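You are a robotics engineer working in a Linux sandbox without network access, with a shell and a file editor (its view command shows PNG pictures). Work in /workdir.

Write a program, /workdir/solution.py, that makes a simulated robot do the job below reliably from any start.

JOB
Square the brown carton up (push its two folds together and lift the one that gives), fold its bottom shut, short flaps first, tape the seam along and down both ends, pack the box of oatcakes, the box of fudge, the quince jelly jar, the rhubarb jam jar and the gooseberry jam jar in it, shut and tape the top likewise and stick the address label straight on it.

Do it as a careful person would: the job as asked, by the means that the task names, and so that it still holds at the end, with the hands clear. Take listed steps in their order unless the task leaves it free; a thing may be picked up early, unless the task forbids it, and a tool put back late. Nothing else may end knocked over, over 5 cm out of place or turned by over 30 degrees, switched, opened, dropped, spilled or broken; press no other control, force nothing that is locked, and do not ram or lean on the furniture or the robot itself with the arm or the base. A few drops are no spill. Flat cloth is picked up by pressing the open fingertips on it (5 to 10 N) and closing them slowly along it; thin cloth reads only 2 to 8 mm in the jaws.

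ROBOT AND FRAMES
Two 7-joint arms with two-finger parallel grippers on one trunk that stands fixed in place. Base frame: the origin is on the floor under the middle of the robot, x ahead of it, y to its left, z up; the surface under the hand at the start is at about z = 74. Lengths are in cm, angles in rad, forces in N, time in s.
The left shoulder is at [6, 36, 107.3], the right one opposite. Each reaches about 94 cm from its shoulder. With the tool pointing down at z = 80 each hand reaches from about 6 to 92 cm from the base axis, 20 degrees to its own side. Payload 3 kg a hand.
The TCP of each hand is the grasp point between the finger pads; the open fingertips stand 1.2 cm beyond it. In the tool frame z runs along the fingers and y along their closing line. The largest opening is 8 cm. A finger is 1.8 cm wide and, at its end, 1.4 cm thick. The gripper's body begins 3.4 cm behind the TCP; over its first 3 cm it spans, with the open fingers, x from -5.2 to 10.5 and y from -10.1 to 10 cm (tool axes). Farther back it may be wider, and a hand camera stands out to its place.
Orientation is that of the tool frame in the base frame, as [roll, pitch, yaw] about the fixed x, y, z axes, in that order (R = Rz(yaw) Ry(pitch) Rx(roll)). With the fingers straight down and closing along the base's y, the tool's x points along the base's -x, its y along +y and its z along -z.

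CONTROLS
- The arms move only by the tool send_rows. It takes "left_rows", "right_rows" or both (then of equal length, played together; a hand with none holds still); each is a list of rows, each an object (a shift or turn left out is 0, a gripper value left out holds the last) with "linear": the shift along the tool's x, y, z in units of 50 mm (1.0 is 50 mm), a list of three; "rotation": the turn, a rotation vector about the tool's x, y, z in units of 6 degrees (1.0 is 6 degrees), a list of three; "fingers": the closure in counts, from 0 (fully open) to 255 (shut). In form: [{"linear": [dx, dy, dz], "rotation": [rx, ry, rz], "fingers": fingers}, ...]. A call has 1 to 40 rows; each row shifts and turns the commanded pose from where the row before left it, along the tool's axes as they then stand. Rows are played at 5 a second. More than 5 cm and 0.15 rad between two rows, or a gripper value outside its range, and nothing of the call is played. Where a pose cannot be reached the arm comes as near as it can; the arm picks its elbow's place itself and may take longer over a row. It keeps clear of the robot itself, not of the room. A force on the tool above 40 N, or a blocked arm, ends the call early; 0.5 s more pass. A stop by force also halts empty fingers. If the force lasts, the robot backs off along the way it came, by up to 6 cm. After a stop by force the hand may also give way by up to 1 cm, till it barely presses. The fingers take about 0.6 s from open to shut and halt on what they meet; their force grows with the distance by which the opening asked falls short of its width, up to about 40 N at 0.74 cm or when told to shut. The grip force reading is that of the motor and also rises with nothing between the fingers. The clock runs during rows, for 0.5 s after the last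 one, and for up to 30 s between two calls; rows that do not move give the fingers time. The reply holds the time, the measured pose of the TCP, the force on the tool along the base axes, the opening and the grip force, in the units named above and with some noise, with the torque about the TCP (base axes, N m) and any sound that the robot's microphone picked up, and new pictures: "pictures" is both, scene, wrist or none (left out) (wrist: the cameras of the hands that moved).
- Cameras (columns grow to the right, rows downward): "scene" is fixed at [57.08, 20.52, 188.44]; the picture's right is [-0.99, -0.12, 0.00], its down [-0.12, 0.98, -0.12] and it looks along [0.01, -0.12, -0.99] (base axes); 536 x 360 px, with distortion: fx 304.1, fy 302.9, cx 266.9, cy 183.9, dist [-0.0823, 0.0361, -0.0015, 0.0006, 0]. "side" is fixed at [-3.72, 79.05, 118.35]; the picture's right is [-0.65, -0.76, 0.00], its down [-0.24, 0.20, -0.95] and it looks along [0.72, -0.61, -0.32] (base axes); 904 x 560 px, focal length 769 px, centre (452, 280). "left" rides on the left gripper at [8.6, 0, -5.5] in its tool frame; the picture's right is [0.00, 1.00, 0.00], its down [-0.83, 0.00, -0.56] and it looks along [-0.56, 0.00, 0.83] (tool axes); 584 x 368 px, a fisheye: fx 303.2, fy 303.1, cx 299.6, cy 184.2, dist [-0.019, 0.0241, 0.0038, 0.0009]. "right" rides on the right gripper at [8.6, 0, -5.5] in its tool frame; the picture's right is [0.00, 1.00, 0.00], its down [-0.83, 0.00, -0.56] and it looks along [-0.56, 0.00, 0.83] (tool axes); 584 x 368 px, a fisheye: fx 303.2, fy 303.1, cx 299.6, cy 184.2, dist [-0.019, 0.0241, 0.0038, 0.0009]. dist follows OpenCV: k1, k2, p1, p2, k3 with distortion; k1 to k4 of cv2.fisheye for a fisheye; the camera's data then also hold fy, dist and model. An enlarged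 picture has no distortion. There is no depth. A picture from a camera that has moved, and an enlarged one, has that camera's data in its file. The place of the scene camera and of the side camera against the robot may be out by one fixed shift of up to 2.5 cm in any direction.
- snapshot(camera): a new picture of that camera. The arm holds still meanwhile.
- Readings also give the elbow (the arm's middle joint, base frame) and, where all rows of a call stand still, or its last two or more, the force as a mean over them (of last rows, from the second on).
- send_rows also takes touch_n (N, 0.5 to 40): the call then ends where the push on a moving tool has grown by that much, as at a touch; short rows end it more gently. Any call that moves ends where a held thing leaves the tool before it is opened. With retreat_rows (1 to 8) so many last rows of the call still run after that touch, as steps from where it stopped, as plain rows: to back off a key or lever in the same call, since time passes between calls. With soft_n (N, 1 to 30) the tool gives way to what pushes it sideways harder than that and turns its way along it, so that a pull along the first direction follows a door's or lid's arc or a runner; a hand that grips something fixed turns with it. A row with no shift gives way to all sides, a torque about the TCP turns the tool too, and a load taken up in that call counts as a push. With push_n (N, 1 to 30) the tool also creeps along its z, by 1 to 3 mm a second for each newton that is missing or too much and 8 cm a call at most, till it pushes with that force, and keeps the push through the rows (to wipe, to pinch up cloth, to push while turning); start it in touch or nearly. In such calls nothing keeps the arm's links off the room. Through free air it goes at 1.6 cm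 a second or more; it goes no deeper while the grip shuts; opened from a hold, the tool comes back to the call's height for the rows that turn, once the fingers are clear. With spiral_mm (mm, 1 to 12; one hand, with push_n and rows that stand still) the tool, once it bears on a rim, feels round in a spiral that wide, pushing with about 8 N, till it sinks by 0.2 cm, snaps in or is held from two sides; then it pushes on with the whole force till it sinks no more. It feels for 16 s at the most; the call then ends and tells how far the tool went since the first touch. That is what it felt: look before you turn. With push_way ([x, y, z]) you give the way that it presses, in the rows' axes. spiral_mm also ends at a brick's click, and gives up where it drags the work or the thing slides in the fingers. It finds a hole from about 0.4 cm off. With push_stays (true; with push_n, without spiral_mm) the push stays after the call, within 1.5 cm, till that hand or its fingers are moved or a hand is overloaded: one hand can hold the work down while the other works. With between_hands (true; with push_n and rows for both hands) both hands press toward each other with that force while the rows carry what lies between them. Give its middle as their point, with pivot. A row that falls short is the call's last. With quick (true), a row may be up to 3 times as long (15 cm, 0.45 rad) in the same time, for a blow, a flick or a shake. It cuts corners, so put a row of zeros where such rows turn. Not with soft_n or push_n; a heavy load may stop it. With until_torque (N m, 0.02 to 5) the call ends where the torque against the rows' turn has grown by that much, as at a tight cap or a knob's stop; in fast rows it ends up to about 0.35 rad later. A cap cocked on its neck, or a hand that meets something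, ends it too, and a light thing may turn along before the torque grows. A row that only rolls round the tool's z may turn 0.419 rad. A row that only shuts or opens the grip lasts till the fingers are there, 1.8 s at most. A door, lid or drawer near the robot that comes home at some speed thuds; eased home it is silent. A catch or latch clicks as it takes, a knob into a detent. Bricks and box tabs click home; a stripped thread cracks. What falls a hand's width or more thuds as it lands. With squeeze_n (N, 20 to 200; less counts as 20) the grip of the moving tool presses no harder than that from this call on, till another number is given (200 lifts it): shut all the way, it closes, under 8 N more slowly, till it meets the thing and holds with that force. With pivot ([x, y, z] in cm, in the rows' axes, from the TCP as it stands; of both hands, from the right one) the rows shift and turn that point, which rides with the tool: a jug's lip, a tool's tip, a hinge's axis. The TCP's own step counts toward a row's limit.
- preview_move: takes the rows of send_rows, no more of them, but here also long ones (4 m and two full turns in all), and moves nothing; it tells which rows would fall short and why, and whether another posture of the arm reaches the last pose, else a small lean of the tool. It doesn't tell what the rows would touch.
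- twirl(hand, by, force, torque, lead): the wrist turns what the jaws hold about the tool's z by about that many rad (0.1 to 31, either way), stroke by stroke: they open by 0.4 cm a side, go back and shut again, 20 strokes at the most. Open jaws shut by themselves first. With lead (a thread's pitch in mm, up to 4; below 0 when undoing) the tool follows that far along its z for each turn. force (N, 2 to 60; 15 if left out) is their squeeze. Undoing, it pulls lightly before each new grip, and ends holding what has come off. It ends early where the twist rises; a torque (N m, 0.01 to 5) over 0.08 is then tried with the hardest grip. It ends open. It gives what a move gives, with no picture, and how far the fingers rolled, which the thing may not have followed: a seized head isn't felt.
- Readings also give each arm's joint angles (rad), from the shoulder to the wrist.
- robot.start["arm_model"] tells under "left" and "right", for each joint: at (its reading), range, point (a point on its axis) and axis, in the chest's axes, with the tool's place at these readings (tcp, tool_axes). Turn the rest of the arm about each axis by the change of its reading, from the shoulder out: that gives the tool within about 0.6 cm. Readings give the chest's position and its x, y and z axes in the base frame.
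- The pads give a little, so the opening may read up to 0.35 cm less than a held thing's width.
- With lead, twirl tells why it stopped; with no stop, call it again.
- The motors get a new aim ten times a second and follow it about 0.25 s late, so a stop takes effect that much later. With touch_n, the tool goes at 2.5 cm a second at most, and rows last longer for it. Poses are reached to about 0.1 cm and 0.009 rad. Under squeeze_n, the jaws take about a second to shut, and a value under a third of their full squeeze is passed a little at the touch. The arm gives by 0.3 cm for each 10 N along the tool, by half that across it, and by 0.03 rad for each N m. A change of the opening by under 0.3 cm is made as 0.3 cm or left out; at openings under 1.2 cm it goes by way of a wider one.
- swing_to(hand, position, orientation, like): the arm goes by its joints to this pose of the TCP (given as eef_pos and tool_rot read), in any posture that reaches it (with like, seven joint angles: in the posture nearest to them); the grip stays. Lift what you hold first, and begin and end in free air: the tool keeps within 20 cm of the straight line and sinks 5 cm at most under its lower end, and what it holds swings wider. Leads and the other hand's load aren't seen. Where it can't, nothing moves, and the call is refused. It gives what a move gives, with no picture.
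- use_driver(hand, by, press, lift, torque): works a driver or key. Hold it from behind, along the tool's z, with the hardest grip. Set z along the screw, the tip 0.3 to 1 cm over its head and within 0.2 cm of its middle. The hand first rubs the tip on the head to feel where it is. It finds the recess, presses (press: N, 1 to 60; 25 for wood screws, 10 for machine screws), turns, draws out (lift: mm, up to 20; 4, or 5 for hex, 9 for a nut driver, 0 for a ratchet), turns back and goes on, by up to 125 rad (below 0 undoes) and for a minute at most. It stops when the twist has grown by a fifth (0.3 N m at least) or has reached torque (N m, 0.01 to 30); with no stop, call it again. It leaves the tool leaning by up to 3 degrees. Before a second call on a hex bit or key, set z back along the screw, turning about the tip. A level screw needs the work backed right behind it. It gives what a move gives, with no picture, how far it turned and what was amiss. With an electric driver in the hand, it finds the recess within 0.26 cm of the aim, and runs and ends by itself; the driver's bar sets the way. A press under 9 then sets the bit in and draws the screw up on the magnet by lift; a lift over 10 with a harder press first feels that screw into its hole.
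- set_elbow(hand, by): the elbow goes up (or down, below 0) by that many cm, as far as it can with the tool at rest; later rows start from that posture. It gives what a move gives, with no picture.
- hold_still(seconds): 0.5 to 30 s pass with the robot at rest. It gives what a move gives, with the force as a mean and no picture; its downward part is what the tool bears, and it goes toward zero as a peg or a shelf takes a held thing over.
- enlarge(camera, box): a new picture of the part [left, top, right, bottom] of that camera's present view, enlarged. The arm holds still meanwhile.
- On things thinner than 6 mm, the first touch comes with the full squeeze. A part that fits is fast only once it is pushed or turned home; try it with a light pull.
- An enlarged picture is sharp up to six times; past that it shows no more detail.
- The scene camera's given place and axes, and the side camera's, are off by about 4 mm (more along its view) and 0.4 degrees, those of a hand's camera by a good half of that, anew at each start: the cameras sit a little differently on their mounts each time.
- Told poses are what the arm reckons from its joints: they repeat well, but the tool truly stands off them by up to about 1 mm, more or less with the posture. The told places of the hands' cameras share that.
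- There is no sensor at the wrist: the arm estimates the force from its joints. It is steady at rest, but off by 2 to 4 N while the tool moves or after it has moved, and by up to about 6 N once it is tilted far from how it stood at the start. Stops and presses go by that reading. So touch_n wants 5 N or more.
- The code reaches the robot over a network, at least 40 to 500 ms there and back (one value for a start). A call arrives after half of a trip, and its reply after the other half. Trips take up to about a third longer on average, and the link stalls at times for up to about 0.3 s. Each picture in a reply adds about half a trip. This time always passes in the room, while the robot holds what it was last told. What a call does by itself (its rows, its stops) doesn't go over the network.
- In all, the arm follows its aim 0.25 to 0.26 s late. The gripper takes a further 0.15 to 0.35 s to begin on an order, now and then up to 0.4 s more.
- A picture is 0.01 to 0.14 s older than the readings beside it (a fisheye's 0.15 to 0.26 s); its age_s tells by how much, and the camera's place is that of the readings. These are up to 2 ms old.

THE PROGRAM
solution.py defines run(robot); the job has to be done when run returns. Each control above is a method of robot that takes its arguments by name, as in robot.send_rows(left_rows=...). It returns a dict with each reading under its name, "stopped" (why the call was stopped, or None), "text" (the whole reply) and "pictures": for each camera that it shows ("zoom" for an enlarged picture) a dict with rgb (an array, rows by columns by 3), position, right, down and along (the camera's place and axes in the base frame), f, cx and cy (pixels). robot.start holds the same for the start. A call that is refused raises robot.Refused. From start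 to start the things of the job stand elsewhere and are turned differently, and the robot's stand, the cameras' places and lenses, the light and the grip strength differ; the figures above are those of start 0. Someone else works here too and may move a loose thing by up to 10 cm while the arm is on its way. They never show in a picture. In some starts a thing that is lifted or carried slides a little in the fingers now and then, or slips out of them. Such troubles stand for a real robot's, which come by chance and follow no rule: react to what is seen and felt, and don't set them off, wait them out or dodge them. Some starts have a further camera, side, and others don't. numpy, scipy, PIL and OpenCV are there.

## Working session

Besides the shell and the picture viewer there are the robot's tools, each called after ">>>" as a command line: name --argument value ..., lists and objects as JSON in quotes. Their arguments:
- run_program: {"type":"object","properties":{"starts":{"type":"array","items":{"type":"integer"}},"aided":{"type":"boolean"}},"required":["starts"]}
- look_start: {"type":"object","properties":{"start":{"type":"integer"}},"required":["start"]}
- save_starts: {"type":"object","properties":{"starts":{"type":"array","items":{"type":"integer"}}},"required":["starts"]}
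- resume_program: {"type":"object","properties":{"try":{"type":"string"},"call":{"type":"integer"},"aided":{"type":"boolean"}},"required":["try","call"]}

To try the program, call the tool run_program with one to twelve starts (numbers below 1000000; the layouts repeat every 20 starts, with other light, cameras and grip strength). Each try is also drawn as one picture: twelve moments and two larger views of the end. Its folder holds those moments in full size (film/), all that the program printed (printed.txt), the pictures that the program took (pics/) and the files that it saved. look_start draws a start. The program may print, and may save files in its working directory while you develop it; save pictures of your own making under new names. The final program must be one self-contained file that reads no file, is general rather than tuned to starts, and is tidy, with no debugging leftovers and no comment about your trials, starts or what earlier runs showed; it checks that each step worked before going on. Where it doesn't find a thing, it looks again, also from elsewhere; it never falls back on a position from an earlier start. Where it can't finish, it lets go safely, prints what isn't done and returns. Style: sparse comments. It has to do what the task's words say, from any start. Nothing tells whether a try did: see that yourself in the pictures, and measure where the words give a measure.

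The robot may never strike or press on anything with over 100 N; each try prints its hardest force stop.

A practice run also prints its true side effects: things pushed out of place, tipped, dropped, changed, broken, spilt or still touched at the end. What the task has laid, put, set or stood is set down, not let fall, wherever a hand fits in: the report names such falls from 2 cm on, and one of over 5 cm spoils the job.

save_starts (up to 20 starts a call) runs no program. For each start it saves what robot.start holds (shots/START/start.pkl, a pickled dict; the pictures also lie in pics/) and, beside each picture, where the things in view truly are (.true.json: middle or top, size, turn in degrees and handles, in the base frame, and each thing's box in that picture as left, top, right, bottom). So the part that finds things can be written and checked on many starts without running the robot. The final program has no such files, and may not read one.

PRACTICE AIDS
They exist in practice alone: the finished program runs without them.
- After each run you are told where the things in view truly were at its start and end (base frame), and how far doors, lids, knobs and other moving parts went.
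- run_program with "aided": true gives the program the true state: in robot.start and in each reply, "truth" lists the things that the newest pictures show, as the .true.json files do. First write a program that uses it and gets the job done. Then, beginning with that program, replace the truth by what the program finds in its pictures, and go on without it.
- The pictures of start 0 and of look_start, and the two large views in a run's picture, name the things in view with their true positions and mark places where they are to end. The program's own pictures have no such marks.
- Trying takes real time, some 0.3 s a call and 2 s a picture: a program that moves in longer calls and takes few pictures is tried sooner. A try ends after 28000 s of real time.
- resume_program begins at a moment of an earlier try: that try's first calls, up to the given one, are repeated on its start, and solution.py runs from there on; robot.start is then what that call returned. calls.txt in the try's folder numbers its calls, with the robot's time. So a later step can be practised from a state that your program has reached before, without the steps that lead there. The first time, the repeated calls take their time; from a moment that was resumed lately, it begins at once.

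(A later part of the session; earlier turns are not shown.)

>>> run_program --starts '[170,171,172,173,174,175,176,177,178,179]'

```text
start 170: the program ran to its end; ended at 799 s after 442 calls; force stops 0; side effects: none; picture: runs/102_start170/film.png
truly, at the start (base frame, cm): brown carton middle [50.5, -1.3, 74.2], turned -94.0 degrees; box of oatcakes middle [65.4, 41.2, 77.4], turned -73.0 degrees; brown carton inside top [46.3, -1.0, 81.3], turned -94.0 degrees; box of fudge middle [59.1, 31.9, 77.1], turned -73.0 degrees; quince jelly jar middle [46.0, 37.8, 77.5], turned -73.0 degrees; rhubarb jam jar middle [49.7, 29.5, 77.5], turned -73.0 degrees; gooseberry jam jar middle [54.6, 40.5, 77.5], turned -73.0 degrees; address label middle [55.2, -48.4, 81.5], turned -92.0 degrees; preserves tray middle [56.4, 36.4, 74.5], turned -73.0 degrees; brown carton back top flap middle [57.8, -15.8, 75.1], turned to 0.0 degrees (shut 90.0, open 0.0); brown carton right top flap middle [57.2, -18.8, 74.4], turned to -0.0 degrees (shut 90.0, open 0.0); carton leaflet middle [85.2, -13.0, 87.3], turned -92.0 degrees; brown carton back wall middle [49.5, -15.2, 75.1], turned to 178.0 degrees (shut 90.0, open 0.0); brown carton front top flap middle [58.8, -1.9, 74.2], turned to 0.0 degrees (shut 90.0, open 0.0); brown carton right wall middle [49.2, -18.3, 74.4], turned to 2.0 degrees (shut 90.0, open 0.0); brown carton left top flap middle [58.6, 1.1, 74.8], turned to 0.0 degrees (shut 90.0, open 0.0)
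truly, at the end (base frame, cm): brown carton middle [56.2, 9.0, 79.0], turned -5.0 degrees; box of oatcakes middle [51.0, -2.4, 77.7], turned 173.0 degrees; brown carton inside top [55.5, 1.9, 74.8], turned -5.0 degrees; box of fudge middle [60.8, -2.9, 77.5], turned -84.0 degrees; quince jelly jar middle [61.8, 3.0, 77.8], turned -73.0 degrees; rhubarb jam jar middle [55.9, 3.5, 77.4], turned -72.0 degrees; gooseberry jam jar middle [50.2, 4.1, 77.8], turned -118.0 degrees; address label middle [55.4, -0.9, 84.0], turned -95.0 degrees; brown carton back top flap middle [55.7, -1.8, 83.8], turned to 90.3 degrees (shut 90.0, open 0.0); brown carton front top flap middle [55.8, 5.5, 83.8], turned to 90.3 degrees (shut 90.0, open 0.0); brown carton right top flap middle [62.3, 1.2, 83.4], turned to 90.0 degrees (shut 90.0, open 0.0); brown carton left top flap middle [49.2, 2.5, 83.4], turned to 89.9 degrees (shut 90.0, open 0.0); brown carton back wall middle [55.4, -5.3, 79.0], turned to 91.9 degrees (shut 90.0, open 0.0); brown carton right wall middle [65.9, 1.0, 79.0], turned to 88.1 degrees (shut 90.0, open 0.0); brown carton left wall middle [45.6, 2.7, 79.0], turned to 88.1 degrees (shut 90.0, open 0.0); brown carton back bottom flap middle [55.7, -1.8, 74.2], turned to 90.0 degrees (shut 90.0, open 0.0)
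truly, parts that move: brown carton back top flap turns from 90 (shut) to 0 (open) degrees: 0 at the start, -134 to 90.3 on the way, 90.3 at the end; brown carton right top flap turns from 90 (shut) to 0 (open) degrees: -0 at the start, -0 to 102.8 on the way, 90 at the end; brown carton back wall turns from 90 (shut) to 0 (open) degrees: 178 at the start, 45 to 178 on the way, 91.9 at the end; brown carton front top flap turns from 90 (shut) to 0 (open) degrees: 0 at the start, -133.5 to 90.3 on the way, 90.3 at the end; brown carton right wall turns from 90 (shut) to 0 (open) degrees: 2 at the start, 2 to 135 on the way, 88.1 at the end; brown carton left top flap turns from 90 (shut) to 0 (open) degrees: 0 at the start, 0 to 102.7 on the way, 89.9 at the end; brown carton back bottom flap turns from 90 (shut) to 0 (open) degrees: 0 at the start, -1.7 to 90.3 on the way, 90 at the end; brown carton right bottom flap turns from 90 (shut) to 0 (open) degrees: -0 at the start, -0 to 103.6 on the way, 89.7 at the end

start 171: the program ran to its end; ended at 958 s after 455 calls; force stops 0; side effects: none; picture: runs/102_start171/film.png
truly, at the start (base frame, cm): brown carton middle [52.3, 15.9, 74.2], turned -98.0 degrees; box of oatcakes middle [47.3, 53.1, 77.4], turned 13.0 degrees; brown carton inside top [48.2, 16.5, 81.3], turned -98.0 degrees; box of fudge middle [56.1, 46.1, 77.1], turned 13.0 degrees; quince jelly jar middle [49.4, 33.5, 77.5], turned 13.0 degrees; rhubarb jam jar middle [57.9, 36.6, 77.5], turned 13.0 degrees; gooseberry jam jar middle [47.3, 42.3, 77.5], turned 13.0 degrees; address label middle [53.1, -35.6, 81.5], turned -75.0 degrees; brown carton back top flap middle [58.6, 0.9, 75.1], turned to 0.0 degrees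 (shut 90.0, open 0.0); brown carton back wall middle [50.3, 2.1, 75.1], turned to 178.0 degrees (shut 90.0, open 0.0); red tape gun middle [53.2, -19.6, 76.9], turned 0.0 degrees; brown carton back bottom flap middle [42.0, 3.3, 75.1], turned to 0.0 degrees (shut 90.0, open 0.0); brown carton right bottom flap middle [42.0, 0.2, 74.4], turned to -0.0 degrees (shut 90.0, open 0.0); carton leaflet middle [78.1, 10.3, 87.3], turned -95.0 degrees; brown carton front top flap middle [60.6, 14.7, 74.2], turned to 0.0 degrees (shut 90.0, open 0.0); brown carton left top flap middle [60.7, 17.8, 74.8], turned to 0.0 degrees (shut 90.0, open 0.0)
truly, at the end (base frame, cm): brown carton middle [48.7, 16.2, 79.0], turned 0.0 degrees; box of oatcakes middle [44.4, 4.3, 77.7], turned -4.0 degrees; brown carton inside top [48.7, 9.0, 74.8], turned 0.0 degrees; box of fudge middle [54.2, 4.5, 77.5], turned 98.0 degrees; quince jelly jar middle [54.5, 10.9, 77.8], turned 14.0 degrees; rhubarb jam jar middle [49.0, 10.9, 77.4], turned 14.0 degrees; gooseberry jam jar middle [43.5, 11.0, 77.8], turned -27.0 degrees; address label middle [48.2, 5.7, 84.0], turned -90.0 degrees; brown carton front top flap middle [48.7, 12.6, 83.8], turned to 90.3 degrees (shut 90.0, open 0.0); brown carton back top flap middle [49.2, 5.4, 83.8], turned to 90.3 degrees (shut 90.0, open 0.0); brown carton left top flap middle [42.3, 9.2, 83.4], turned to 89.9 degrees (shut 90.0, open 0.0); brown carton right top flap middle [55.6, 8.9, 83.4], turned to 89.9 degrees (shut 90.0, open 0.0); brown carton back wall middle [49.2, 1.8, 79.0], turned to 92.4 degrees (shut 90.0, open 0.0); brown carton left wall middle [38.8, 9.1, 79.0], turned to 87.6 degrees (shut 90.0, open 0.0); brown carton right wall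 middle [59.2, 9.0, 79.0], turned to 87.6 degrees (shut 90.0, open 0.0); red tape gun middle [53.4, -19.5, 76.9], turned -1.0 degrees
truly, parts that move: brown carton back top flap turns from 90 (shut) to 0 (open) degrees: 0 at the start, -133.8 to 90.3 on the way, 90.3 at the end; brown carton back wall turns from 90 (shut) to 0 (open) degrees: 178 at the start, 45.1 to 178 on the way, 92.4 at the end; brown carton back bottom flap turns from 90 (shut) to 0 (open) degrees: 0 at the start, -1.7 to 90.3 on the way, 90 at the end; brown carton right bottom flap turns from 90 (shut) to 0 (open) degrees: -0 at the start, -0 to 104.3 on the way, 89.7 at the end; brown carton front top flap turns from 90 (shut) to 0 (open) degrees: 0 at the start, -136.8 to 90.3 on the way, 90.3 at the end; brown carton left top flap turns from 90 (shut) to 0 (open) degrees: 0 at the start, 0 to 102.2 on the way, 89.9 at the end; brown carton left bottom flap turns from 90 (shut) to 0 (open) degrees: 0 at the start, 0 to 102.2 on the way, 89.7 at the end; brown carton front bottom flap turns from 90 (shut) to 0 (open) degrees: 0 at the start, -1.5 to 90.3 on the way, 90 at the end

start 172: the program ran to its end; ended at 582 s after 305 calls; force stops 1, the hardest at 47 N; side effects: parcel right is still touched; picture: runs/102_start172/film.png
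truly, at the start (base frame, cm): brown carton middle [46.3, 13.9, 74.2], turned -74.0 degrees; box of oatcakes middle [61.1, 41.3, 77.4], turned -119.0 degrees; brown carton inside top [42.2, 12.7, 81.3], turned -74.0 degrees; box of fudge middle [50.0, 39.6, 77.1], turned -119.0 degrees; quince jelly jar middle [45.3, 53.1, 77.5], turned -119.0 degrees; rhubarb jam jar middle [41.8, 44.8, 77.5], turned -119.0 degrees; gooseberry jam jar middle [53.2, 48.7, 77.5], turned -119.0 degrees; address label middle [51.2, -42.0, 81.5], turned -73.0 degrees; preserves tray middle [51.4, 44.5, 74.5], turned -119.0 degrees; brown carton back bottom flap middle [42.1, -1.9, 75.1], turned to 0.0 degrees (shut 90.0, open 0.0); brown carton front bottom flap middle [38.2, 11.6, 74.2], turned to 0.0 degrees (shut 90.0, open 0.0); brown carton left bottom flap middle [37.8, 14.6, 74.8], turned to 0.0 degrees (shut 90.0, open 0.0); brown carton back wall middle [50.2, 0.5, 75.1], turned to 178.0 degrees (shut 90.0, open 0.0); brown carton left wall middle [45.4, 16.8, 74.8], turned to 2.0 degrees (shut 90.0, open 0.0); brown carton right bottom flap middle [43.3, -4.6, 74.4], turned to -0.0 degrees (shut 90.0, open 0.0); brown carton right wall middle [51.0, -2.4, 74.4], turned to 2.0 degrees (shut 90.0, open 0.0)
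truly, at the end (base frame, cm): brown carton middle [22.7, 16.5, 82.0], turned -180.0 degrees; box of oatcakes middle [61.1, 41.3, 77.4], turned -119.0 degrees; brown carton inside top [19.8, 9.3, 85.2], turned -180.0 degrees; box of fudge middle [50.0, 39.6, 77.1], turned -119.0 degrees; quince jelly jar middle [45.3, 53.1, 77.5], turned -119.0 degrees; rhubarb jam jar middle [41.8, 44.8, 77.5], turned -119.0 degrees; gooseberry jam jar middle [53.2, 48.7, 77.5], turned -119.0 degrees; address label middle [51.2, -42.0, 81.5], turned -73.0 degrees; brown carton left bottom flap middle [24.5, 9.3, 89.9], turned to 86.8 degrees (shut 90.0, open 0.0); brown carton left wall middle [30.2, 9.3, 88.9], turned to 89.9 degrees (shut 90.0, open 0.0); brown carton front bottom flap middle [17.9, 13.7, 87.3], turned to 50.8 degrees (shut 90.0, open 0.0); brown carton back bottom flap middle [17.9, 4.8, 87.3], turned to 50.8 degrees (shut 90.0, open 0.0); brown carton back wall middle [22.7, 2.1, 82.1], turned to 90.1 degrees (shut 90.0, open 0.0); brown carton left top flap middle [35.6, 9.3, 83.0], turned to -0.0 degrees (shut 90.0, open 0.0); brown carton right bottom flap middle [14.7, 9.3, 81.0], turned to 86.8 degrees (shut 90.0, open 0.0); brown carton back top flap middle [28.3, 2.1, 75.9], turned to 0.6 degrees (shut 90.0, open 0.0)
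truly, parts that move: brown carton back bottom flap turns from 90 (shut) to 0 (open) degrees: 0 at the start, -1.8 to 90.3 on the way, 50.8 at the end; brown carton front bottom flap turns from 90 (shut) to 0 (open) degrees: 0 at the start, -1.5 to 90.3 on the way, 50.8 at the end; brown carton left bottom flap turns from 90 (shut) to 0 (open) degrees: 0 at the start, 0 to 102.5 on the way, 86.8 at the end; brown carton back wall turns from 90 (shut) to 0 (open) degrees: 178 at the start, 45 to 178 on the way, 90.1 at the end; brown carton left wall turns from 90 (shut) to 0 (open) degrees: 2 at the start, 2 to 135 on the way, 89.9 at the end; brown carton right bottom flap turns from 90 (shut) to 0 (open) degrees: -0 at the start, -0 to 103.4 on the way, 86.8 at the end; brown carton right wall turns from 90 (shut) to 0 (open) degrees: 2 at the start, 2 to 135 on the way, 89.8 at the end; brown carton left top flap turns from 90 (shut) to 0 (open) degrees: 0 at the start, -0.1 to 0 on the way, -0 at the end
Trying again: stopped in row 7 (right hand): the held thing left the tool.
Trying again: stopped in row 2 (right hand): the force on the tool passed its limit at 47 N (the readings are from after the stop).
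Trying again: the tape gun lies where the hand cannot get at it.
Trying again: the carton is not as it should be.
Trying again: the carton is not as it should be.
Trying again: the carton is not as it should be.
Stopped: the carton is not as it should be. Not done: shutting and taping the bottom, turning it over, packing, shutting and taping the top, sticking the label on.

start 173: the program ran to its end; ended at 876 s after 455 calls; force stops 0; side effects: none; picture: runs/102_start173/film.png
truly, at the start (base frame, cm): brown carton middle [56.1, 9.7, 74.2], turned -65.0 degrees; box of oatcakes middle [64.7, 34.8, 77.4], turned 93.0 degrees; brown carton inside top [52.3, 7.9, 81.3], turned -65.0 degrees; box of fudge middle [73.1, 42.3, 77.1], turned 93.0 degrees; quince jelly jar middle [84.3, 33.5, 77.5], turned 93.0 degrees; rhubarb jam jar middle [82.8, 42.4, 77.5], turned 93.0 degrees; gooseberry jam jar middle [75.3, 33.0, 77.5], turned 93.0 degrees; address label middle [58.2, -44.8, 81.5], turned -106.0 degrees; red tape gun middle [62.5, -29.3, 76.9], turned 0.0 degrees; brown carton back wall middle [62.1, -2.9, 75.1], turned to 178.0 degrees (shut 90.0, open 0.0); brown carton back bottom flap middle [54.5, -6.5, 75.1], turned to 0.0 degrees (shut 90.0, open 0.0); brown carton back top flap middle [69.7, 0.6, 75.1], turned to 0.0 degrees (shut 90.0, open 0.0); carton leaflet middle [89.2, 3.1, 87.3], turned -101.0 degrees; brown carton front bottom flap middle [48.5, 6.1, 74.2], turned to 0.0 degrees (shut 90.0, open 0.0); brown carton front top flap middle [63.7, 13.3, 74.2], turned to 0.0 degrees (shut 90.0, open 0.0); brown carton left wall middle [54.8, 12.4, 74.8], turned to 2.0 degrees (shut 90.0, open 0.0)
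truly, at the end (base frame, cm): brown carton middle [56.6, 10.8, 79.0], turned -7.0 degrees; box of oatcakes middle [51.2, -0.6, 77.7], turned -9.0 degrees; brown carton inside top [55.8, 3.7, 74.8], turned -7.0 degrees; box of fudge middle [61.6, -1.3, 77.5], turned 95.0 degrees; quince jelly jar middle [61.8, 4.7, 77.8], turned 111.0 degrees; rhubarb jam jar middle [55.7, 5.2, 77.4], turned -125.0 degrees; gooseberry jam jar middle [51.0, 6.0, 77.8], turned -73.0 degrees; address label middle [55.2, 0.7, 84.0], turned -97.0 degrees; brown carton front top flap middle [56.2, 7.2, 83.8], turned to 90.3 degrees (shut 90.0, open 0.0); brown carton back top flap middle [55.9, 0.0, 83.8], turned to 90.3 degrees (shut 90.0, open 0.0); brown carton left top flap middle [49.5, 4.5, 83.4], turned to 89.9 degrees (shut 90.0, open 0.0); brown carton right top flap middle [62.6, 2.7, 83.4], turned to 89.9 degrees (shut 90.0, open 0.0); brown carton back wall middle [55.4, -3.5, 79.0], turned to 92.2 degrees (shut 90.0, open 0.0); brown carton left wall middle [45.9, 4.8, 79.0], turned to 87.8 degrees (shut 90.0, open 0.0); brown carton right wall middle [66.1, 2.4, 79.0], turned to 87.8 degrees (shut 90.0, open 0.0); brown carton front bottom flap middle [56.2, 7.2, 74.2], turned to 90.0 degrees (shut 90.0, open 0.0)
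truly, parts that move: brown carton back wall turns from 90 (shut) to 0 (open) degrees: 178 at the start, 45 to 178 on the way, 92.2 at the end; brown carton back bottom flap turns from 90 (shut) to 0 (open) degrees: 0 at the start, -1.9 to 90.3 on the way, 90 at the end; brown carton back top flap turns from 90 (shut) to 0 (open) degrees: 0 at the start, -134.8 to 90.3 on the way, 90.3 at the end; brown carton front bottom flap turns from 90 (shut) to 0 (open) degrees: 0 at the start, -1.2 to 90.3 on the way, 90 at the end; brown carton front top flap turns from 90 (shut) to 0 (open) degrees: 0 at the start, -136.6 to 90.3 on the way, 90.3 at the end; brown carton left wall turns from 90 (shut) to 0 (open) degrees: 2 at the start, 2 to 135 on the way, 87.8 at the end; brown carton left bottom flap turns from 90 (shut) to 0 (open) degrees: 0 at the start, 0 to 103 on the way, 89.7 at the end; brown carton left top flap turns from 90 (shut) to 0 (open) degrees: 0 at the start, 0 to 102.1 on the way, 89.9 at the end

start 174: the program ran to its end; ended at 902 s after 552 calls; force stops 0; side effects: parcel label is still touched; picture: runs/102_start174/film.png
truly, at the start (base frame, cm): brown carton middle [45.4, 5.7, 74.2], turned -90.0 degrees; box of oatcakes middle [45.3, 44.0, 77.4], turned -11.0 degrees; brown carton inside top [41.2, 5.7, 81.3], turned -90.0 degrees; box of fudge middle [50.5, 34.0, 77.1], turned -11.0 degrees; quince jelly jar middle [39.2, 25.3, 77.5], turned -11.0 degrees; rhubarb jam jar middle [48.2, 24.6, 77.5], turned -11.0 degrees; gooseberry jam jar middle [40.9, 34.2, 77.5], turned -11.0 degrees; address label middle [48.9, -44.3, 81.5], turned -90.0 degrees; preserves tray middle [45.4, 33.8, 74.5], turned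 -11.0 degrees; brown carton back bottom flap middle [37.1, -8.3, 75.1], turned to 0.0 degrees (shut 90.0, open 0.0); brown carton back wall middle [45.5, -8.3, 75.1], turned to 178.0 degrees (shut 90.0, open 0.0); brown carton left wall middle [45.5, 8.7, 74.8], turned to 2.0 degrees (shut 90.0, open 0.0); brown carton left bottom flap middle [37.5, 8.7, 74.8], turned to 0.0 degrees (shut 90.0, open 0.0); brown carton right bottom flap middle [37.5, -11.3, 74.4], turned to -0.0 degrees (shut 90.0, open 0.0); brown carton right wall middle [45.5, -11.3, 74.4], turned to 2.0 degrees (shut 90.0, open 0.0); brown carton front bottom flap middle [37.1, 5.7, 74.2], turned to 0.0 degrees (shut 90.0, open 0.0)
truly, at the end (base frame, cm): brown carton middle [47.7, 13.5, 79.0], turned -1.0 degrees; box of oatcakes middle [43.4, 1.7, 77.7], turned 176.0 degrees; brown carton inside top [47.6, 6.4, 74.8], turned -1.0 degrees; box of fudge middle [53.1, 1.8, 77.5], turned -86.0 degrees; quince jelly jar middle [53.8, 8.1, 77.8], turned -10.0 degrees; rhubarb jam jar middle [48.1, 8.6, 77.4], turned -11.0 degrees; gooseberry jam jar middle [42.4, 8.6, 77.8], turned -53.0 degrees; address label middle [49.7, -30.4, 100.3], turned -90.0 degrees; red tape gun middle [47.4, -29.9, 76.9], turned 0.0 degrees; label feeder middle [51.5, -44.3, 77.7], turned -90.0 degrees; brown carton front top flap middle [47.7, 10.0, 83.8], turned to 90.3 degrees (shut 90.0, open 0.0); brown carton left top flap middle [41.3, 6.6, 83.4], turned to 90.0 degrees (shut 90.0, open 0.0); brown carton right top flap middle [54.5, 6.1, 83.4], turned to 90.0 degrees (shut 90.0, open 0.0); brown carton back top flap middle [48.1, 2.7, 83.8], turned to 90.3 degrees (shut 90.0, open 0.0); brown carton left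 wall middle [37.7, 6.5, 79.0], turned to 87.5 degrees (shut 90.0, open 0.0); brown carton right wall middle [58.1, 6.1, 79.0], turned to 87.5 degrees (shut 90.0, open 0.0)
truly, parts that move: brown carton back bottom flap turns from 90 (shut) to 0 (open) degrees: 0 at the start, -1.9 to 90.3 on the way, 90 at the end; brown carton back wall turns from 90 (shut) to 0 (open) degrees: 178 at the start, 45 to 178 on the way, 92.5 at the end; brown carton left wall turns from 90 (shut) to 0 (open) degrees: 2 at the start, 2 to 135 on the way, 87.5 at the end; brown carton left bottom flap turns from 90 (shut) to 0 (open) degrees: 0 at the start, 0 to 103.5 on the way, 89.7 at the end; brown carton right bottom flap turns from 90 (shut) to 0 (open) degrees: -0 at the start, -0.1 to 102.9 on the way, 89.7 at the end; brown carton right wall turns from 90 (shut) to 0 (open) degrees: 2 at the start, 2 to 135 on the way, 87.5 at the end; brown carton front bottom flap turns from 90 (shut) to 0 (open) degrees: 0 at the start, -1.5 to 90.3 on the way, 90 at the end; brown carton left top flap turns from 90 (shut) to 0 (open) degrees: 0 at the start, 0 to 103.7 on the way, 90 at the end
Trying again: a hand did not get where it was sent.
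Trying again: a hand did not get where it was sent.
Trying again: a hand did not get where it was sent.
Trying again: a hand did not get where it was sent.
Trying again: a hand did not get where it was sent.
Trying again: a hand did not get where it was sent.
Stopped: a hand did not get where it was sent. Not done: sticking the label on.

start 175: the program ran to its end; ended at 842 s after 441 calls; force stops 0; side effects: none; picture: runs/102_start175/film.png
truly, at the start (base frame, cm): brown carton middle [47.3, 6.9, 74.2], turned -103.0 degrees; box of oatcakes middle [63.6, 35.4, 77.4], turned -122.0 degrees; brown carton inside top [43.2, 7.8, 81.3], turned -103.0 degrees; box of fudge middle [52.5, 34.1, 77.1], turned -122.0 degrees; quince jelly jar middle [48.4, 47.8, 77.5], turned -122.0 degrees; rhubarb jam jar middle [44.5, 39.6, 77.5], turned -122.0 degrees; gooseberry jam jar middle [56.0, 43.0, 77.5], turned -122.0 degrees; address label middle [53.6, -46.0, 81.5], turned -87.0 degrees; preserves tray middle [54.1, 38.9, 74.5], turned -122.0 degrees; brown carton back wall middle [44.1, -6.7, 75.1], turned to 178.0 degrees (shut 90.0, open 0.0); brown carton back bottom flap middle [35.9, -4.8, 75.1], turned to 0.0 degrees (shut 90.0, open 0.0); brown carton right wall middle [43.4, -9.7, 74.4], turned to 2.0 degrees (shut 90.0, open 0.0); brown carton right bottom flap middle [35.6, -7.8, 74.4], turned to -0.0 degrees (shut 90.0, open 0.0); brown carton back top flap middle [52.2, -8.7, 75.1], turned to 0.0 degrees (shut 90.0, open 0.0); brown carton right top flap middle [51.1, -11.5, 74.4], turned to -0.0 degrees (shut 90.0, open 0.0); brown carton left bottom flap middle [40.2, 11.6, 74.8], turned to 0.0 degrees (shut 90.0, open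 0.0)
truly, at the end (base frame, cm): brown carton middle [51.4, 13.6, 79.0], turned -3.0 degrees; box of oatcakes middle [46.5, 1.9, 77.7], turned 174.0 degrees; brown carton inside top [51.0, 6.5, 74.8], turned -3.0 degrees; box of fudge middle [56.5, 1.8, 77.5], turned -86.0 degrees; quince jelly jar middle [57.0, 7.8, 77.8], turned -122.0 degrees; rhubarb jam jar middle [51.6, 8.2, 77.4], turned -121.0 degrees; gooseberry jam jar middle [45.8, 8.4, 77.8], turned -165.0 degrees; address label middle [51.1, 3.6, 84.0], turned -93.0 degrees; brown carton front top flap middle [51.2, 10.1, 83.8], turned to 90.3 degrees (shut 90.0, open 0.0); brown carton back top flap middle [51.3, 2.8, 83.8], turned to 90.3 degrees (shut 90.0, open 0.0); brown carton right top flap middle [57.8, 5.9, 83.4], turned to 90.0 degrees (shut 90.0, open 0.0); brown carton left top flap middle [44.6, 7.0, 83.4], turned to 90.0 degrees (shut 90.0, open 0.0); brown carton back wall middle [51.1, -0.7, 79.0], turned to 92.2 degrees (shut 90.0, open 0.0); brown carton right wall middle [61.4, 5.9, 79.0], turned to 87.8 degrees (shut 90.0, open 0.0); brown carton left wall middle [41.1, 7.0, 79.0], turned to 87.8 degrees (shut 90.0, open 0.0); brown carton front bottom flap middle [51.2, 10.1, 74.2], turned to 90.0 degrees (shut 90.0, open 0.0)
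truly, parts that move: brown carton back wall turns from 90 (shut) to 0 (open) degrees: 178 at the start, 45 to 178 on the way, 92.2 at the end; brown carton back bottom flap turns from 90 (shut) to 0 (open) degrees: 0 at the start, -1.7 to 90.3 on the way, 90 at the end; brown carton right wall turns from 90 (shut) to 0 (open) degrees: 2 at the start, 2 to 135 on the way, 87.8 at the end; brown carton right bottom flap turns from 90 (shut) to 0 (open) degrees: -0 at the start, -0 to 102.9 on the way, 89.7 at the end; brown carton back top flap turns from 90 (shut) to 0 (open) degrees: 0 at the start, -132.9 to 90.3 on the way, 90.3 at the end; brown carton right top flap turns from 90 (shut) to 0 (open) degrees: -0 at the start, -0 to 102.9 on the way, 90 at the end; brown carton left bottom flap turns from 90 (shut) to 0 (open) degrees: 0 at the start, 0 to 103.2 on the way, 89.7 at the end; brown carton left wall turns from 90 (shut) to 0 (open) degrees: 2 at the start, 2 to 87.8 on the way, 87.8 at the end

start 176: the program ran to its end; ended at 777 s after 436 calls; force stops 0; side effects: none; picture: runs/102_start176/film.png
truly, at the start (base frame, cm): brown carton middle [58.1, 8.5, 74.2], turned -88.0 degrees; box of oatcakes middle [47.6, 31.4, 77.4], turned 99.0 degrees; brown carton inside top [53.9, 8.3, 81.3], turned -88.0 degrees; box of fudge middle [55.2, 39.7, 77.1], turned 99.0 degrees; quince jelly jar middle [67.3, 32.1, 77.5], turned 99.0 degrees; rhubarb jam jar middle [64.9, 40.8, 77.5], turned 99.0 degrees; gooseberry jam jar middle [58.4, 30.6, 77.5], turned 99.0 degrees; address label middle [55.8, -45.7, 81.5], turned -86.0 degrees; brown carton back bottom flap middle [50.3, -5.8, 75.1], turned to 0.0 degrees (shut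 90.0, open 0.0); brown carton front bottom flap middle [49.7, 8.1, 74.2], turned to 0.0 degrees (shut 90.0, open 0.0); preserves tray middle [57.2, 35.0, 74.5], turned 99.0 degrees; brown carton back wall middle [58.6, -5.5, 75.1], turned to 178.0 degrees (shut 90.0, open 0.0); brown carton left bottom flap middle [50.0, 11.2, 74.8], turned to 0.0 degrees (shut 90.0, open 0.0); brown carton left wall middle [58.0, 11.5, 74.8], turned to 2.0 degrees (shut 90.0, open 0.0); brown carton back top flap middle [67.0, -5.2, 75.1], turned to 0.0 degrees (shut 90.0, open 0.0); red tape gun middle [55.4, -30.7, 76.9], turned -1.0 degrees
truly, at the end (base frame, cm): brown carton middle [55.5, 9.4, 79.0], turned -5.0 degrees; box of oatcakes middle [50.2, -2.2, 77.7], turned -7.0 degrees; brown carton inside top [54.9, 2.2, 74.8], turned -5.0 degrees; box of fudge middle [60.0, -2.8, 77.5], turned 91.0 degrees; quince jelly jar middle [61.2, 3.3, 77.8], turned 98.0 degrees; rhubarb jam jar middle [55.4, 3.5, 77.4], turned 100.0 degrees; gooseberry jam jar middle [50.3, 3.9, 77.8], turned 54.0 degrees; address label middle [54.3, -0.7, 84.0], turned -95.0 degrees; brown carton front top flap middle [55.2, 5.8, 83.8], turned to 90.3 degrees (shut 90.0, open 0.0); brown carton back top flap middle [55.2, -1.4, 83.8], turned to 90.3 degrees (shut 90.0, open 0.0); brown carton left top flap middle [48.6, 2.9, 83.4], turned to 89.9 degrees (shut 90.0, open 0.0); brown carton right top flap middle [61.8, 1.5, 83.4], turned to 89.9 degrees (shut 90.0, open 0.0); brown carton back wall middle [54.9, -5.0, 79.0], turned to 92.4 degrees (shut 90.0, open 0.0); brown carton left wall middle [45.0, 3.0, 79.0], turned to 87.6 degrees (shut 90.0, open 0.0); brown carton right wall middle [65.3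, 1.4, 79.0], turned to 87.6 degrees (shut 90.0, open 0.0); brown carton front bottom flap middle [55.2, 5.8, 74.2], turned to 90.0 degrees (shut 90.0, open 0.0)
truly, parts that move: brown carton back bottom flap turns from 90 (shut) to 0 (open) degrees: 0 at the start, -1.9 to 90.3 on the way, 90 at the end; brown carton front bottom flap turns from 90 (shut) to 0 (open) degrees: 0 at the start, -1.5 to 90.3 on the way, 90 at the end; brown carton back wall turns from 90 (shut) to 0 (open) degrees: 178 at the start, 45 to 178 on the way, 92.4 at the end; brown carton left bottom flap turns from 90 (shut) to 0 (open) degrees: 0 at the start, 0 to 101.4 on the way, 89.7 at the end; brown carton left wall turns from 90 (shut) to 0 (open) degrees: 2 at the start, 2 to 135 on the way, 87.6 at the end; brown carton back top flap turns from 90 (shut) to 0 (open) degrees: 0 at the start, -135.8 to 90.3 on the way, 90.3 at the end; brown carton left top flap turns from 90 (shut) to 0 (open) degrees: 0 at the start, 0 to 102.4 on the way, 89.9 at the end; brown carton front top flap turns from 90 (shut) to 0 (open) degrees: 0 at the start, -135.3 to 90.3 on the way, 90.3 at the end

start 177: the program ran to its end; ended at 1049 s after 499 calls; force stops 1, the hardest at 62 N; side effects: none; picture: runs/102_start177/film.png
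truly, at the start (base frame, cm): brown carton middle [53.5, 10.9, 74.2], turned -100.0 degrees; box of oatcakes middle [63.8, 38.3, 77.4], turned -86.0 degrees; brown carton inside top [49.3, 11.6, 81.3], turned -100.0 degrees; box of fudge middle [55.6, 30.6, 77.1], turned -86.0 degrees; quince jelly jar middle [44.2, 39.2, 77.5], turned -86.0 degrees; rhubarb jam jar middle [45.9, 30.3, 77.5], turned -86.0 degrees; gooseberry jam jar middle [53.1, 39.9, 77.5], turned -85.0 degrees; address label middle [52.2, -46.8, 81.5], turned -77.0 degrees; carton leaflet middle [84.7, 0.8, 87.3], turned -80.0 degrees; preserves tray middle [54.0, 35.5, 74.5], turned -86.0 degrees; brown carton back top flap middle [59.4, -4.3, 75.1], turned to 0.0 degrees (shut 90.0, open 0.0); brown carton back wall middle [51.1, -2.9, 75.1], turned to 178.0 degrees (shut 90.0, open 0.0); brown carton front top flap middle [61.7, 9.5, 74.2], turned to 0.0 degrees (shut 90.0, open 0.0); brown carton left top flap middle [61.8, 12.6, 74.8], turned to 0.0 degrees (shut 90.0, open 0.0); brown carton left wall middle [54.0, 13.9, 74.8], turned to 2.0 degrees (shut 90.0, open 0.0); brown carton back bottom flap middle [42.9, -1.5, 75.1], turned to 0.0 degrees (shut 90.0, open 0.0)
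truly, at the end (base frame, cm): brown carton middle [54.3, 9.6, 79.0], turned -7.0 degrees; box of oatcakes middle [49.0, -1.8, 77.7], turned 171.0 degrees; brown carton inside top [53.5, 2.4, 74.8], turned -7.0 degrees; box of fudge middle [58.9, -2.5, 77.5], turned -85.0 degrees; quince jelly jar middle [59.7, 3.5, 77.8], turned -86.0 degrees; rhubarb jam jar middle [54.0, 4.2, 77.4], turned -87.0 degrees; gooseberry jam jar middle [48.3, 4.7, 77.8], turned -132.0 degrees; address label middle [53.2, -0.5, 84.0], turned -98.0 degrees; brown carton back top flap middle [53.6, -1.2, 83.8], turned to 90.2 degrees (shut 90.0, open 0.0); brown carton front top flap middle [53.9, 6.0, 83.8], turned to 90.2 degrees (shut 90.0, open 0.0); brown carton right top flap middle [60.3, 1.5, 83.4], turned to 89.9 degrees (shut 90.0, open 0.0); brown carton left top flap middle [47.2, 3.3, 83.4], turned to 89.9 degrees (shut 90.0, open 0.0); brown carton back wall middle [53.2, -4.8, 79.0], turned to 92.2 degrees (shut 90.0, open 0.0); brown carton left wall middle [43.6, 3.5, 79.0], turned to 87.8 degrees (shut 90.0, open 0.0); brown carton right wall middle [63.9, 1.2, 79.0], turned to 87.8 degrees (shut 90.0, open 0.0); brown carton front bottom flap middle [53.9, 6.0, 74.2], turned to 90.0 degrees (shut 90.0, open 0.0)
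truly, parts that move: brown carton back top flap turns from 90 (shut) to 0 (open) degrees: 0 at the start, -136.9 to 90.3 on the way, 90.2 at the end; brown carton back wall turns from 90 (shut) to 0 (open) degrees: 178 at the start, 45 to 178 on the way, 92.2 at the end; brown carton front top flap turns from 90 (shut) to 0 (open) degrees: 0 at the start, -133.2 to 90.2 on the way, 90.2 at the end; brown carton left top flap turns from 90 (shut) to 0 (open) degrees: 0 at the start, 0 to 102.5 on the way, 89.9 at the end; brown carton left wall turns from 90 (shut) to 0 (open) degrees: 2 at the start, 2 to 135 on the way, 87.8 at the end; brown carton back bottom flap turns from 90 (shut) to 0 (open) degrees: 0 at the start, -1.9 to 90.3 on the way, 90 at the end; brown carton left bottom flap turns from 90 (shut) to 0 (open) degrees: 0 at the start, 0 to 103.9 on the way, 89.7 at the end; brown carton front bottom flap turns from 90 (shut) to 0 (open) degrees: 0 at the start, -1.3 to 90.3 on the way, 90 at the end
Trying again: the tape gun is not in the fingers as it should be.
Trying again: stopped in row 8 (right hand): the force on the tool passed its limit at 62 N (the readings are from after the stop).
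Trying again: stopped in row 7 (left hand): the held thing left the tool.

start 178: the program ran to its end; ended at 1113 s after 612 calls; force stops 0; side effects: none; picture: runs/102_start178/film.png
truly, at the start (base frame, cm): brown carton middle [64.6, -1.6, 74.2], turned -81.0 degrees; box of oatcakes middle [70.1, 37.8, 77.4], turned -35.0 degrees; brown carton inside top [60.4, -2.3, 81.3], turned -81.0 degrees; box of fudge middle [70.9, 26.6, 77.1], turned -35.0 degrees; quince jelly jar middle [57.0, 23.2, 77.5], turned -35.0 degrees; rhubarb jam jar middle [64.9, 18.9, 77.5], turned -35.0 degrees; gooseberry jam jar middle [62.1, 30.6, 77.5], turned -35.0 degrees; address label middle [63.0, -56.2, 81.5], turned -74.0 degrees; brown carton back bottom flap middle [58.6, -16.8, 75.1], turned to 0.0 degrees (shut 90.0, open 0.0); preserves tray middle [66.1, 28.5, 74.5], turned -35.0 degrees; brown carton right bottom flap middle [59.5, -19.7, 74.4], turned to -0.0 degrees (shut 90.0, open 0.0); brown carton back wall middle [66.9, -15.4, 75.1], turned to 178.0 degrees (shut 90.0, open 0.0); brown carton front bottom flap middle [56.3, -3.0, 74.2], turned to 0.0 degrees (shut 90.0, open 0.0); brown carton left bottom flap middle [56.2, 0.0, 74.8], turned to 0.0 degrees (shut 90.0, open 0.0); brown carton right wall middle [67.4, -18.4, 74.4], turned to 2.0 degrees (shut 90.0, open 0.0); brown carton left wall middle [64.1, 1.3, 74.8], turned to 2.0 degrees (shut 90.0, open 0.0)
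truly, at the end (base frame, cm): brown carton middle [60.5, 0.2, 79.0], turned 0.0 degrees; box of oatcakes middle [56.3, -11.8, 77.7], turned 177.0 degrees; brown carton inside top [60.5, -7.0, 74.8], turned 0.0 degrees; box of fudge middle [65.7, -11.6, 77.5], turned -83.0 degrees; quince jelly jar middle [66.5, -5.0, 77.8], turned -28.0 degrees; rhubarb jam jar middle [60.7, -4.9, 77.4], turned -27.0 degrees; gooseberry jam jar middle [54.7, -5.1, 77.8], turned -76.0 degrees; address label middle [60.4, -10.0, 84.0], turned -90.0 degrees; brown carton back top flap middle [61.0, -10.6, 83.8], turned to 90.1 degrees (shut 90.0, open 0.0); brown carton front top flap middle [60.5, -3.4, 83.8], turned to 90.1 degrees (shut 90.0, open 0.0); brown carton right top flap middle [67.4, -7.2, 83.4], turned to 89.8 degrees (shut 90.0, open 0.0); brown carton left top flap middle [54.2, -6.9, 83.4], turned to 89.8 degrees (shut 90.0, open 0.0); brown carton back wall middle [61.0, -14.2, 79.0], turned to 92.2 degrees (shut 90.0, open 0.0); brown carton right wall middle [71.0, -7.1, 79.0], turned to 87.8 degrees (shut 90.0, open 0.0); brown carton left wall middle [50.6, -7.0, 79.0], turned to 87.8 degrees (shut 90.0, open 0.0); brown carton back bottom flap middle [61.0, -10.6, 74.2], turned to 90.0 degrees (shut 90.0, open 0.0)
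truly, parts that move: brown carton back bottom flap turns from 90 (shut) to 0 (open) degrees: 0 at the start, -1.9 to 90.3 on the way, 90 at the end; brown carton right bottom flap turns from 90 (shut) to 0 (open) degrees: -0 at the start, -0.1 to 103.3 on the way, 89.7 at the end; brown carton back wall turns from 90 (shut) to 0 (open) degrees: 178 at the start, 45 to 178 on the way, 92.2 at the end; brown carton front bottom flap turns from 90 (shut) to 0 (open) degrees: 0 at the start, -1.4 to 90.3 on the way, 90 at the end; brown carton left bottom flap turns from 90 (shut) to 0 (open) degrees: 0 at the start, 0 to 101.9 on the way, 89.7 at the end; brown carton right wall turns from 90 (shut) to 0 (open) degrees: 2 at the start, 2 to 135 on the way, 87.8 at the end; brown carton left wall turns from 90 (shut) to 0 (open) degrees: 2 at the start, 2 to 135 on the way, 87.8 at the end; brown carton back top flap turns from 90 (shut) to 0 (open) degrees: 0 at the start, -135.8 to 90.4 on the way, 90.1 at the end
Trying again: stopped in row 4 (left hand): the held thing left the tool.
Trying again: the tape does not cover the seam and both ends.

start 179: the program ran to its end; ended at 871 s after 451 calls; force stops 0; side effects: none; picture: runs/102_start179/film.png
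truly, at the start (base frame, cm): brown carton middle [40.1, 10.4, 74.2], turned -70.0 degrees; box of oatcakes middle [43.0, 42.9, 77.4], turned 62.0 degrees; brown carton inside top [36.2, 8.9, 81.3], turned -70.0 degrees; box of fudge middle [54.1, 45.0, 77.1], turned 62.0 degrees; quince jelly jar middle [59.1, 31.6, 77.5], turned 62.0 degrees; rhubarb jam jar middle [62.4, 40.0, 77.5], turned 62.0 degrees; gooseberry jam jar middle [51.2, 35.8, 77.5], turned 62.0 degrees; address label middle [46.2, -43.5, 81.5], turned -97.0 degrees; preserves tray middle [52.8, 40.0, 74.5], turned 62.0 degrees; carton leaflet middle [70.7, 1.8, 87.3], turned -86.0 degrees; brown carton back top flap middle [52.8, 0.1, 75.1], turned to 0.0 degrees (shut 90.0, open 0.0); brown carton right top flap middle [53.5, -2.8, 74.4], turned to -0.0 degrees (shut 90.0, open 0.0); brown carton back wall middle [44.9, -2.7, 75.1], turned to 178.0 degrees (shut 90.0, open 0.0); brown carton left top flap middle [46.6, 16.0, 74.8], turned to 0.0 degrees (shut 90.0, open 0.0); brown carton right wall middle [46.0, -5.6, 74.4], turned to 2.0 degrees (shut 90.0, open 0.0); brown carton front top flap middle [48.0, 13.3, 74.2], turned to 0.0 degrees (shut 90.0, open 0.0)
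truly, at the end (base frame, cm): brown carton middle [47.9, 14.2, 79.0], turned -1.0 degrees; box of oatcakes middle [43.7, 2.4, 77.7], turned -4.0 degrees; brown carton inside top [47.8, 7.0, 74.8], turned -1.0 degrees; box of fudge middle [53.6, 2.5, 77.5], turned 100.0 degrees; quince jelly jar middle [54.0, 8.6, 77.8], turned 61.0 degrees; rhubarb jam jar middle [48.3, 8.6, 77.4], turned 62.0 degrees; gooseberry jam jar middle [42.7, 8.9, 77.8], turned 21.0 degrees; address label middle [47.6, 3.6, 84.0], turned -92.0 degrees; brown carton front top flap middle [47.9, 10.6, 83.8], turned to 90.3 degrees (shut 90.0, open 0.0); brown carton back top flap middle [48.2, 3.4, 83.8], turned to 90.3 degrees (shut 90.0, open 0.0); brown carton left top flap middle [41.4, 7.3, 83.4], turned to 89.9 degrees (shut 90.0, open 0.0); brown carton right top flap middle [54.6, 6.7, 83.4], turned to 89.9 degrees (shut 90.0, open 0.0); brown carton back wall middle [48.1, -0.2, 79.0], turned to 92.2 degrees (shut 90.0, open 0.0); brown carton left wall middle [37.8, 7.2, 79.0], turned to 87.8 degrees (shut 90.0, open 0.0); brown carton right wall middle [58.2, 6.7, 79.0], turned to 87.8 degrees (shut 90.0, open 0.0); carton leaflet middle [71.6, 2.0, 87.3], turned -88.0 degrees
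truly, parts that move: brown carton back top flap turns from 90 (shut) to 0 (open) degrees: 0 at the start, -135.5 to 90.4 on the way, 90.3 at the end; brown carton right top flap turns from 90 (shut) to 0 (open) degrees: -0 at the start, -0 to 102.5 on the way, 89.9 at the end; brown carton back wall turns from 90 (shut) to 0 (open) degrees: 178 at the start, 45 to 178 on the way, 92.2 at the end; brown carton left top flap turns from 90 (shut) to 0 (open) degrees: 0 at the start, 0 to 102 on the way, 89.9 at the end; brown carton right wall turns from 90 (shut) to 0 (open) degrees: 2 at the start, 2 to 135 on the way, 87.8 at the end; brown carton front top flap turns from 90 (shut) to 0 (open) degrees: 0 at the start, -134.6 to 90.3 on the way, 90.3 at the end; brown carton left wall turns from 90 (shut) to 0 (open) degrees: 2 at the start, 2 to 135 on the way, 87.8 at the end; brown carton left bottom flap turns from 90 (shut) to 0 (open) degrees: 0 at the start, 0 to 101.8 on the way, 89.7 at the end
```

```bash
cd /workdir; sed -n '1095,1135p' src/job.py; tail -n +395 runs/102_start174/calls.txt | head -75 | tr '\n' ';'
```

```text
                (self.tip_back if item.length else self.stand_up)(item)
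            if not item.packed:
                self.put_in(item, *slot)

    # The label. It bends at two lines, a third of its length apart.

    @staticmethod
    def pinch(point, along, pitch, opening=None):
        """Fingers slanting down along `along`, one above the other, their tips at `point`."""
        left = np.cross(Z, along)
        return placed(point, rot(left, pitch - 90) @ leaning(-left), TIP, opening)

    def take_label(self):
        arms = self.arms
        for dx, dy, height in ((0, 0, 104), (-5, 4, 114), (5, -4, 114)):
            arms.swing("right", (vec(self.label[0] + dx, self.label[1] + dy, height), leaning(way(self.label[2] - 90))))
            found = find_label(self.look("right"), within(self.label, 15))
            if found:
                break
        else:
            raise Trouble("the label was not found")
        self.label = found.values
        place, along = vec(*self.label[:2], LABEL_HEIGHT), way(self.label[2])

        def hand(x, z, opening=None, pitch=57):
            return self.pinch(place + along * x + Z * z, along, pitch, opening)
        arms.swing("right", hand(0, 22, pitch=85))
        arms.go("right", hand(-6, 5, 3.6), hand(-6, -0.3, 3.6))
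        arms.go("right", hand(-3.4, -0.3, 3.6), step=0.7)
        arms.go("right", *[hand(-3.4 + 0.2 * t, -0.3 + 2.5 * t, 3.6 * (1 - t)) for t in np.linspace(0, 1, 9)[1:]])
        arms.grip("right", SHUT)
        self.label_held = True
        with suppress(Astray):
            arms.go("right", hand(-3, 6), hand(0, 14, pitch=62), step=1.2)
        arms.rise("right")
        arms.swing("right", hand(2, 22, pitch=85))
        if find_label(self.look("right"), within(self.label, 6)):
            self.label_held = False
            arms.grip("right", 3.6)
            raise Trouble("the label was missed")

395 774.4 s send_rows;396 776.8 s send_rows;397 778.0 s send_rows;398 780.4 s swing_to;399 783.1 s swing_to;400 783.4 s snapshot;401 783.7 s snapshot;402 784.6 s snapshot;403 785.0 s snapshot;404 788.6 s send_rows;405 788.8 s snapshot;406 789.2 s snapshot;407 790.8 s send_rows;408 792.0 s send_rows;409 795.0 s swing_to;410 797.4 s swing_to;411 798.9 s send_rows;412 801.0 s swing_to;413 801.3 s snapshot;414 802.5 s swing_to;415 807.3 s send_rows;416 808.8 s send_rows;417 811.1 s send_rows;418 812.3 s send_rows;419 815.4 s send_rows;420 817.0 s send_rows;421 818.1 s send_rows;422 819.3 s send_rows;423 820.4 s set_elbow;424 821.8 s send_rows;425 822.8 s set_elbow;426 824.3 s send_rows;427 825.3 s set_elbow;428 826.8 s send_rows;429 827.8 s send_rows;430 829.1 s swing_to;431 830.3 s send_rows;432 831.3 s set_elbow;433 832.8 s send_rows;434 833.8 s set_elbow;435 835.3 s send_rows;436 836.3 s set_elbow;437 837.7 s send_rows;438 838.8 s set_elbow;439 840.2 s send_rows;440 841.2 s swing_to;441 842.4 s send_rows;442 843.4 s set_elbow;443 845.0 s send_rows;444 846.0 s set_elbow;445 847.5 s send_rows;446 848.5 s set_elbow;447 850.0 s send_rows;448 851.0 s set_elbow;449 852.4 s send_rows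;450 853.4 s swing_to;451 854.6 s send_rows;452 855.6 s set_elbow;453 857.1 s send_rows;454 858.1 s set_elbow;455 859.6 s send_rows;456 860.6 s set_elbow;457 862.0 s send_rows;458 863.1 s set_elbow;459 864.5 s send_rows;460 865.5 s send_rows;461 866.5 s swing_to;462 867.6 s send_rows;463 868.7 s set_elbow;464 870.1 s send_rows;465 871.1 s set_elbow;466 872.6 s send_rows;467 873.6 s set_elbow;468 875.1 s send_rows;469 876.1 s set_elbow;
```

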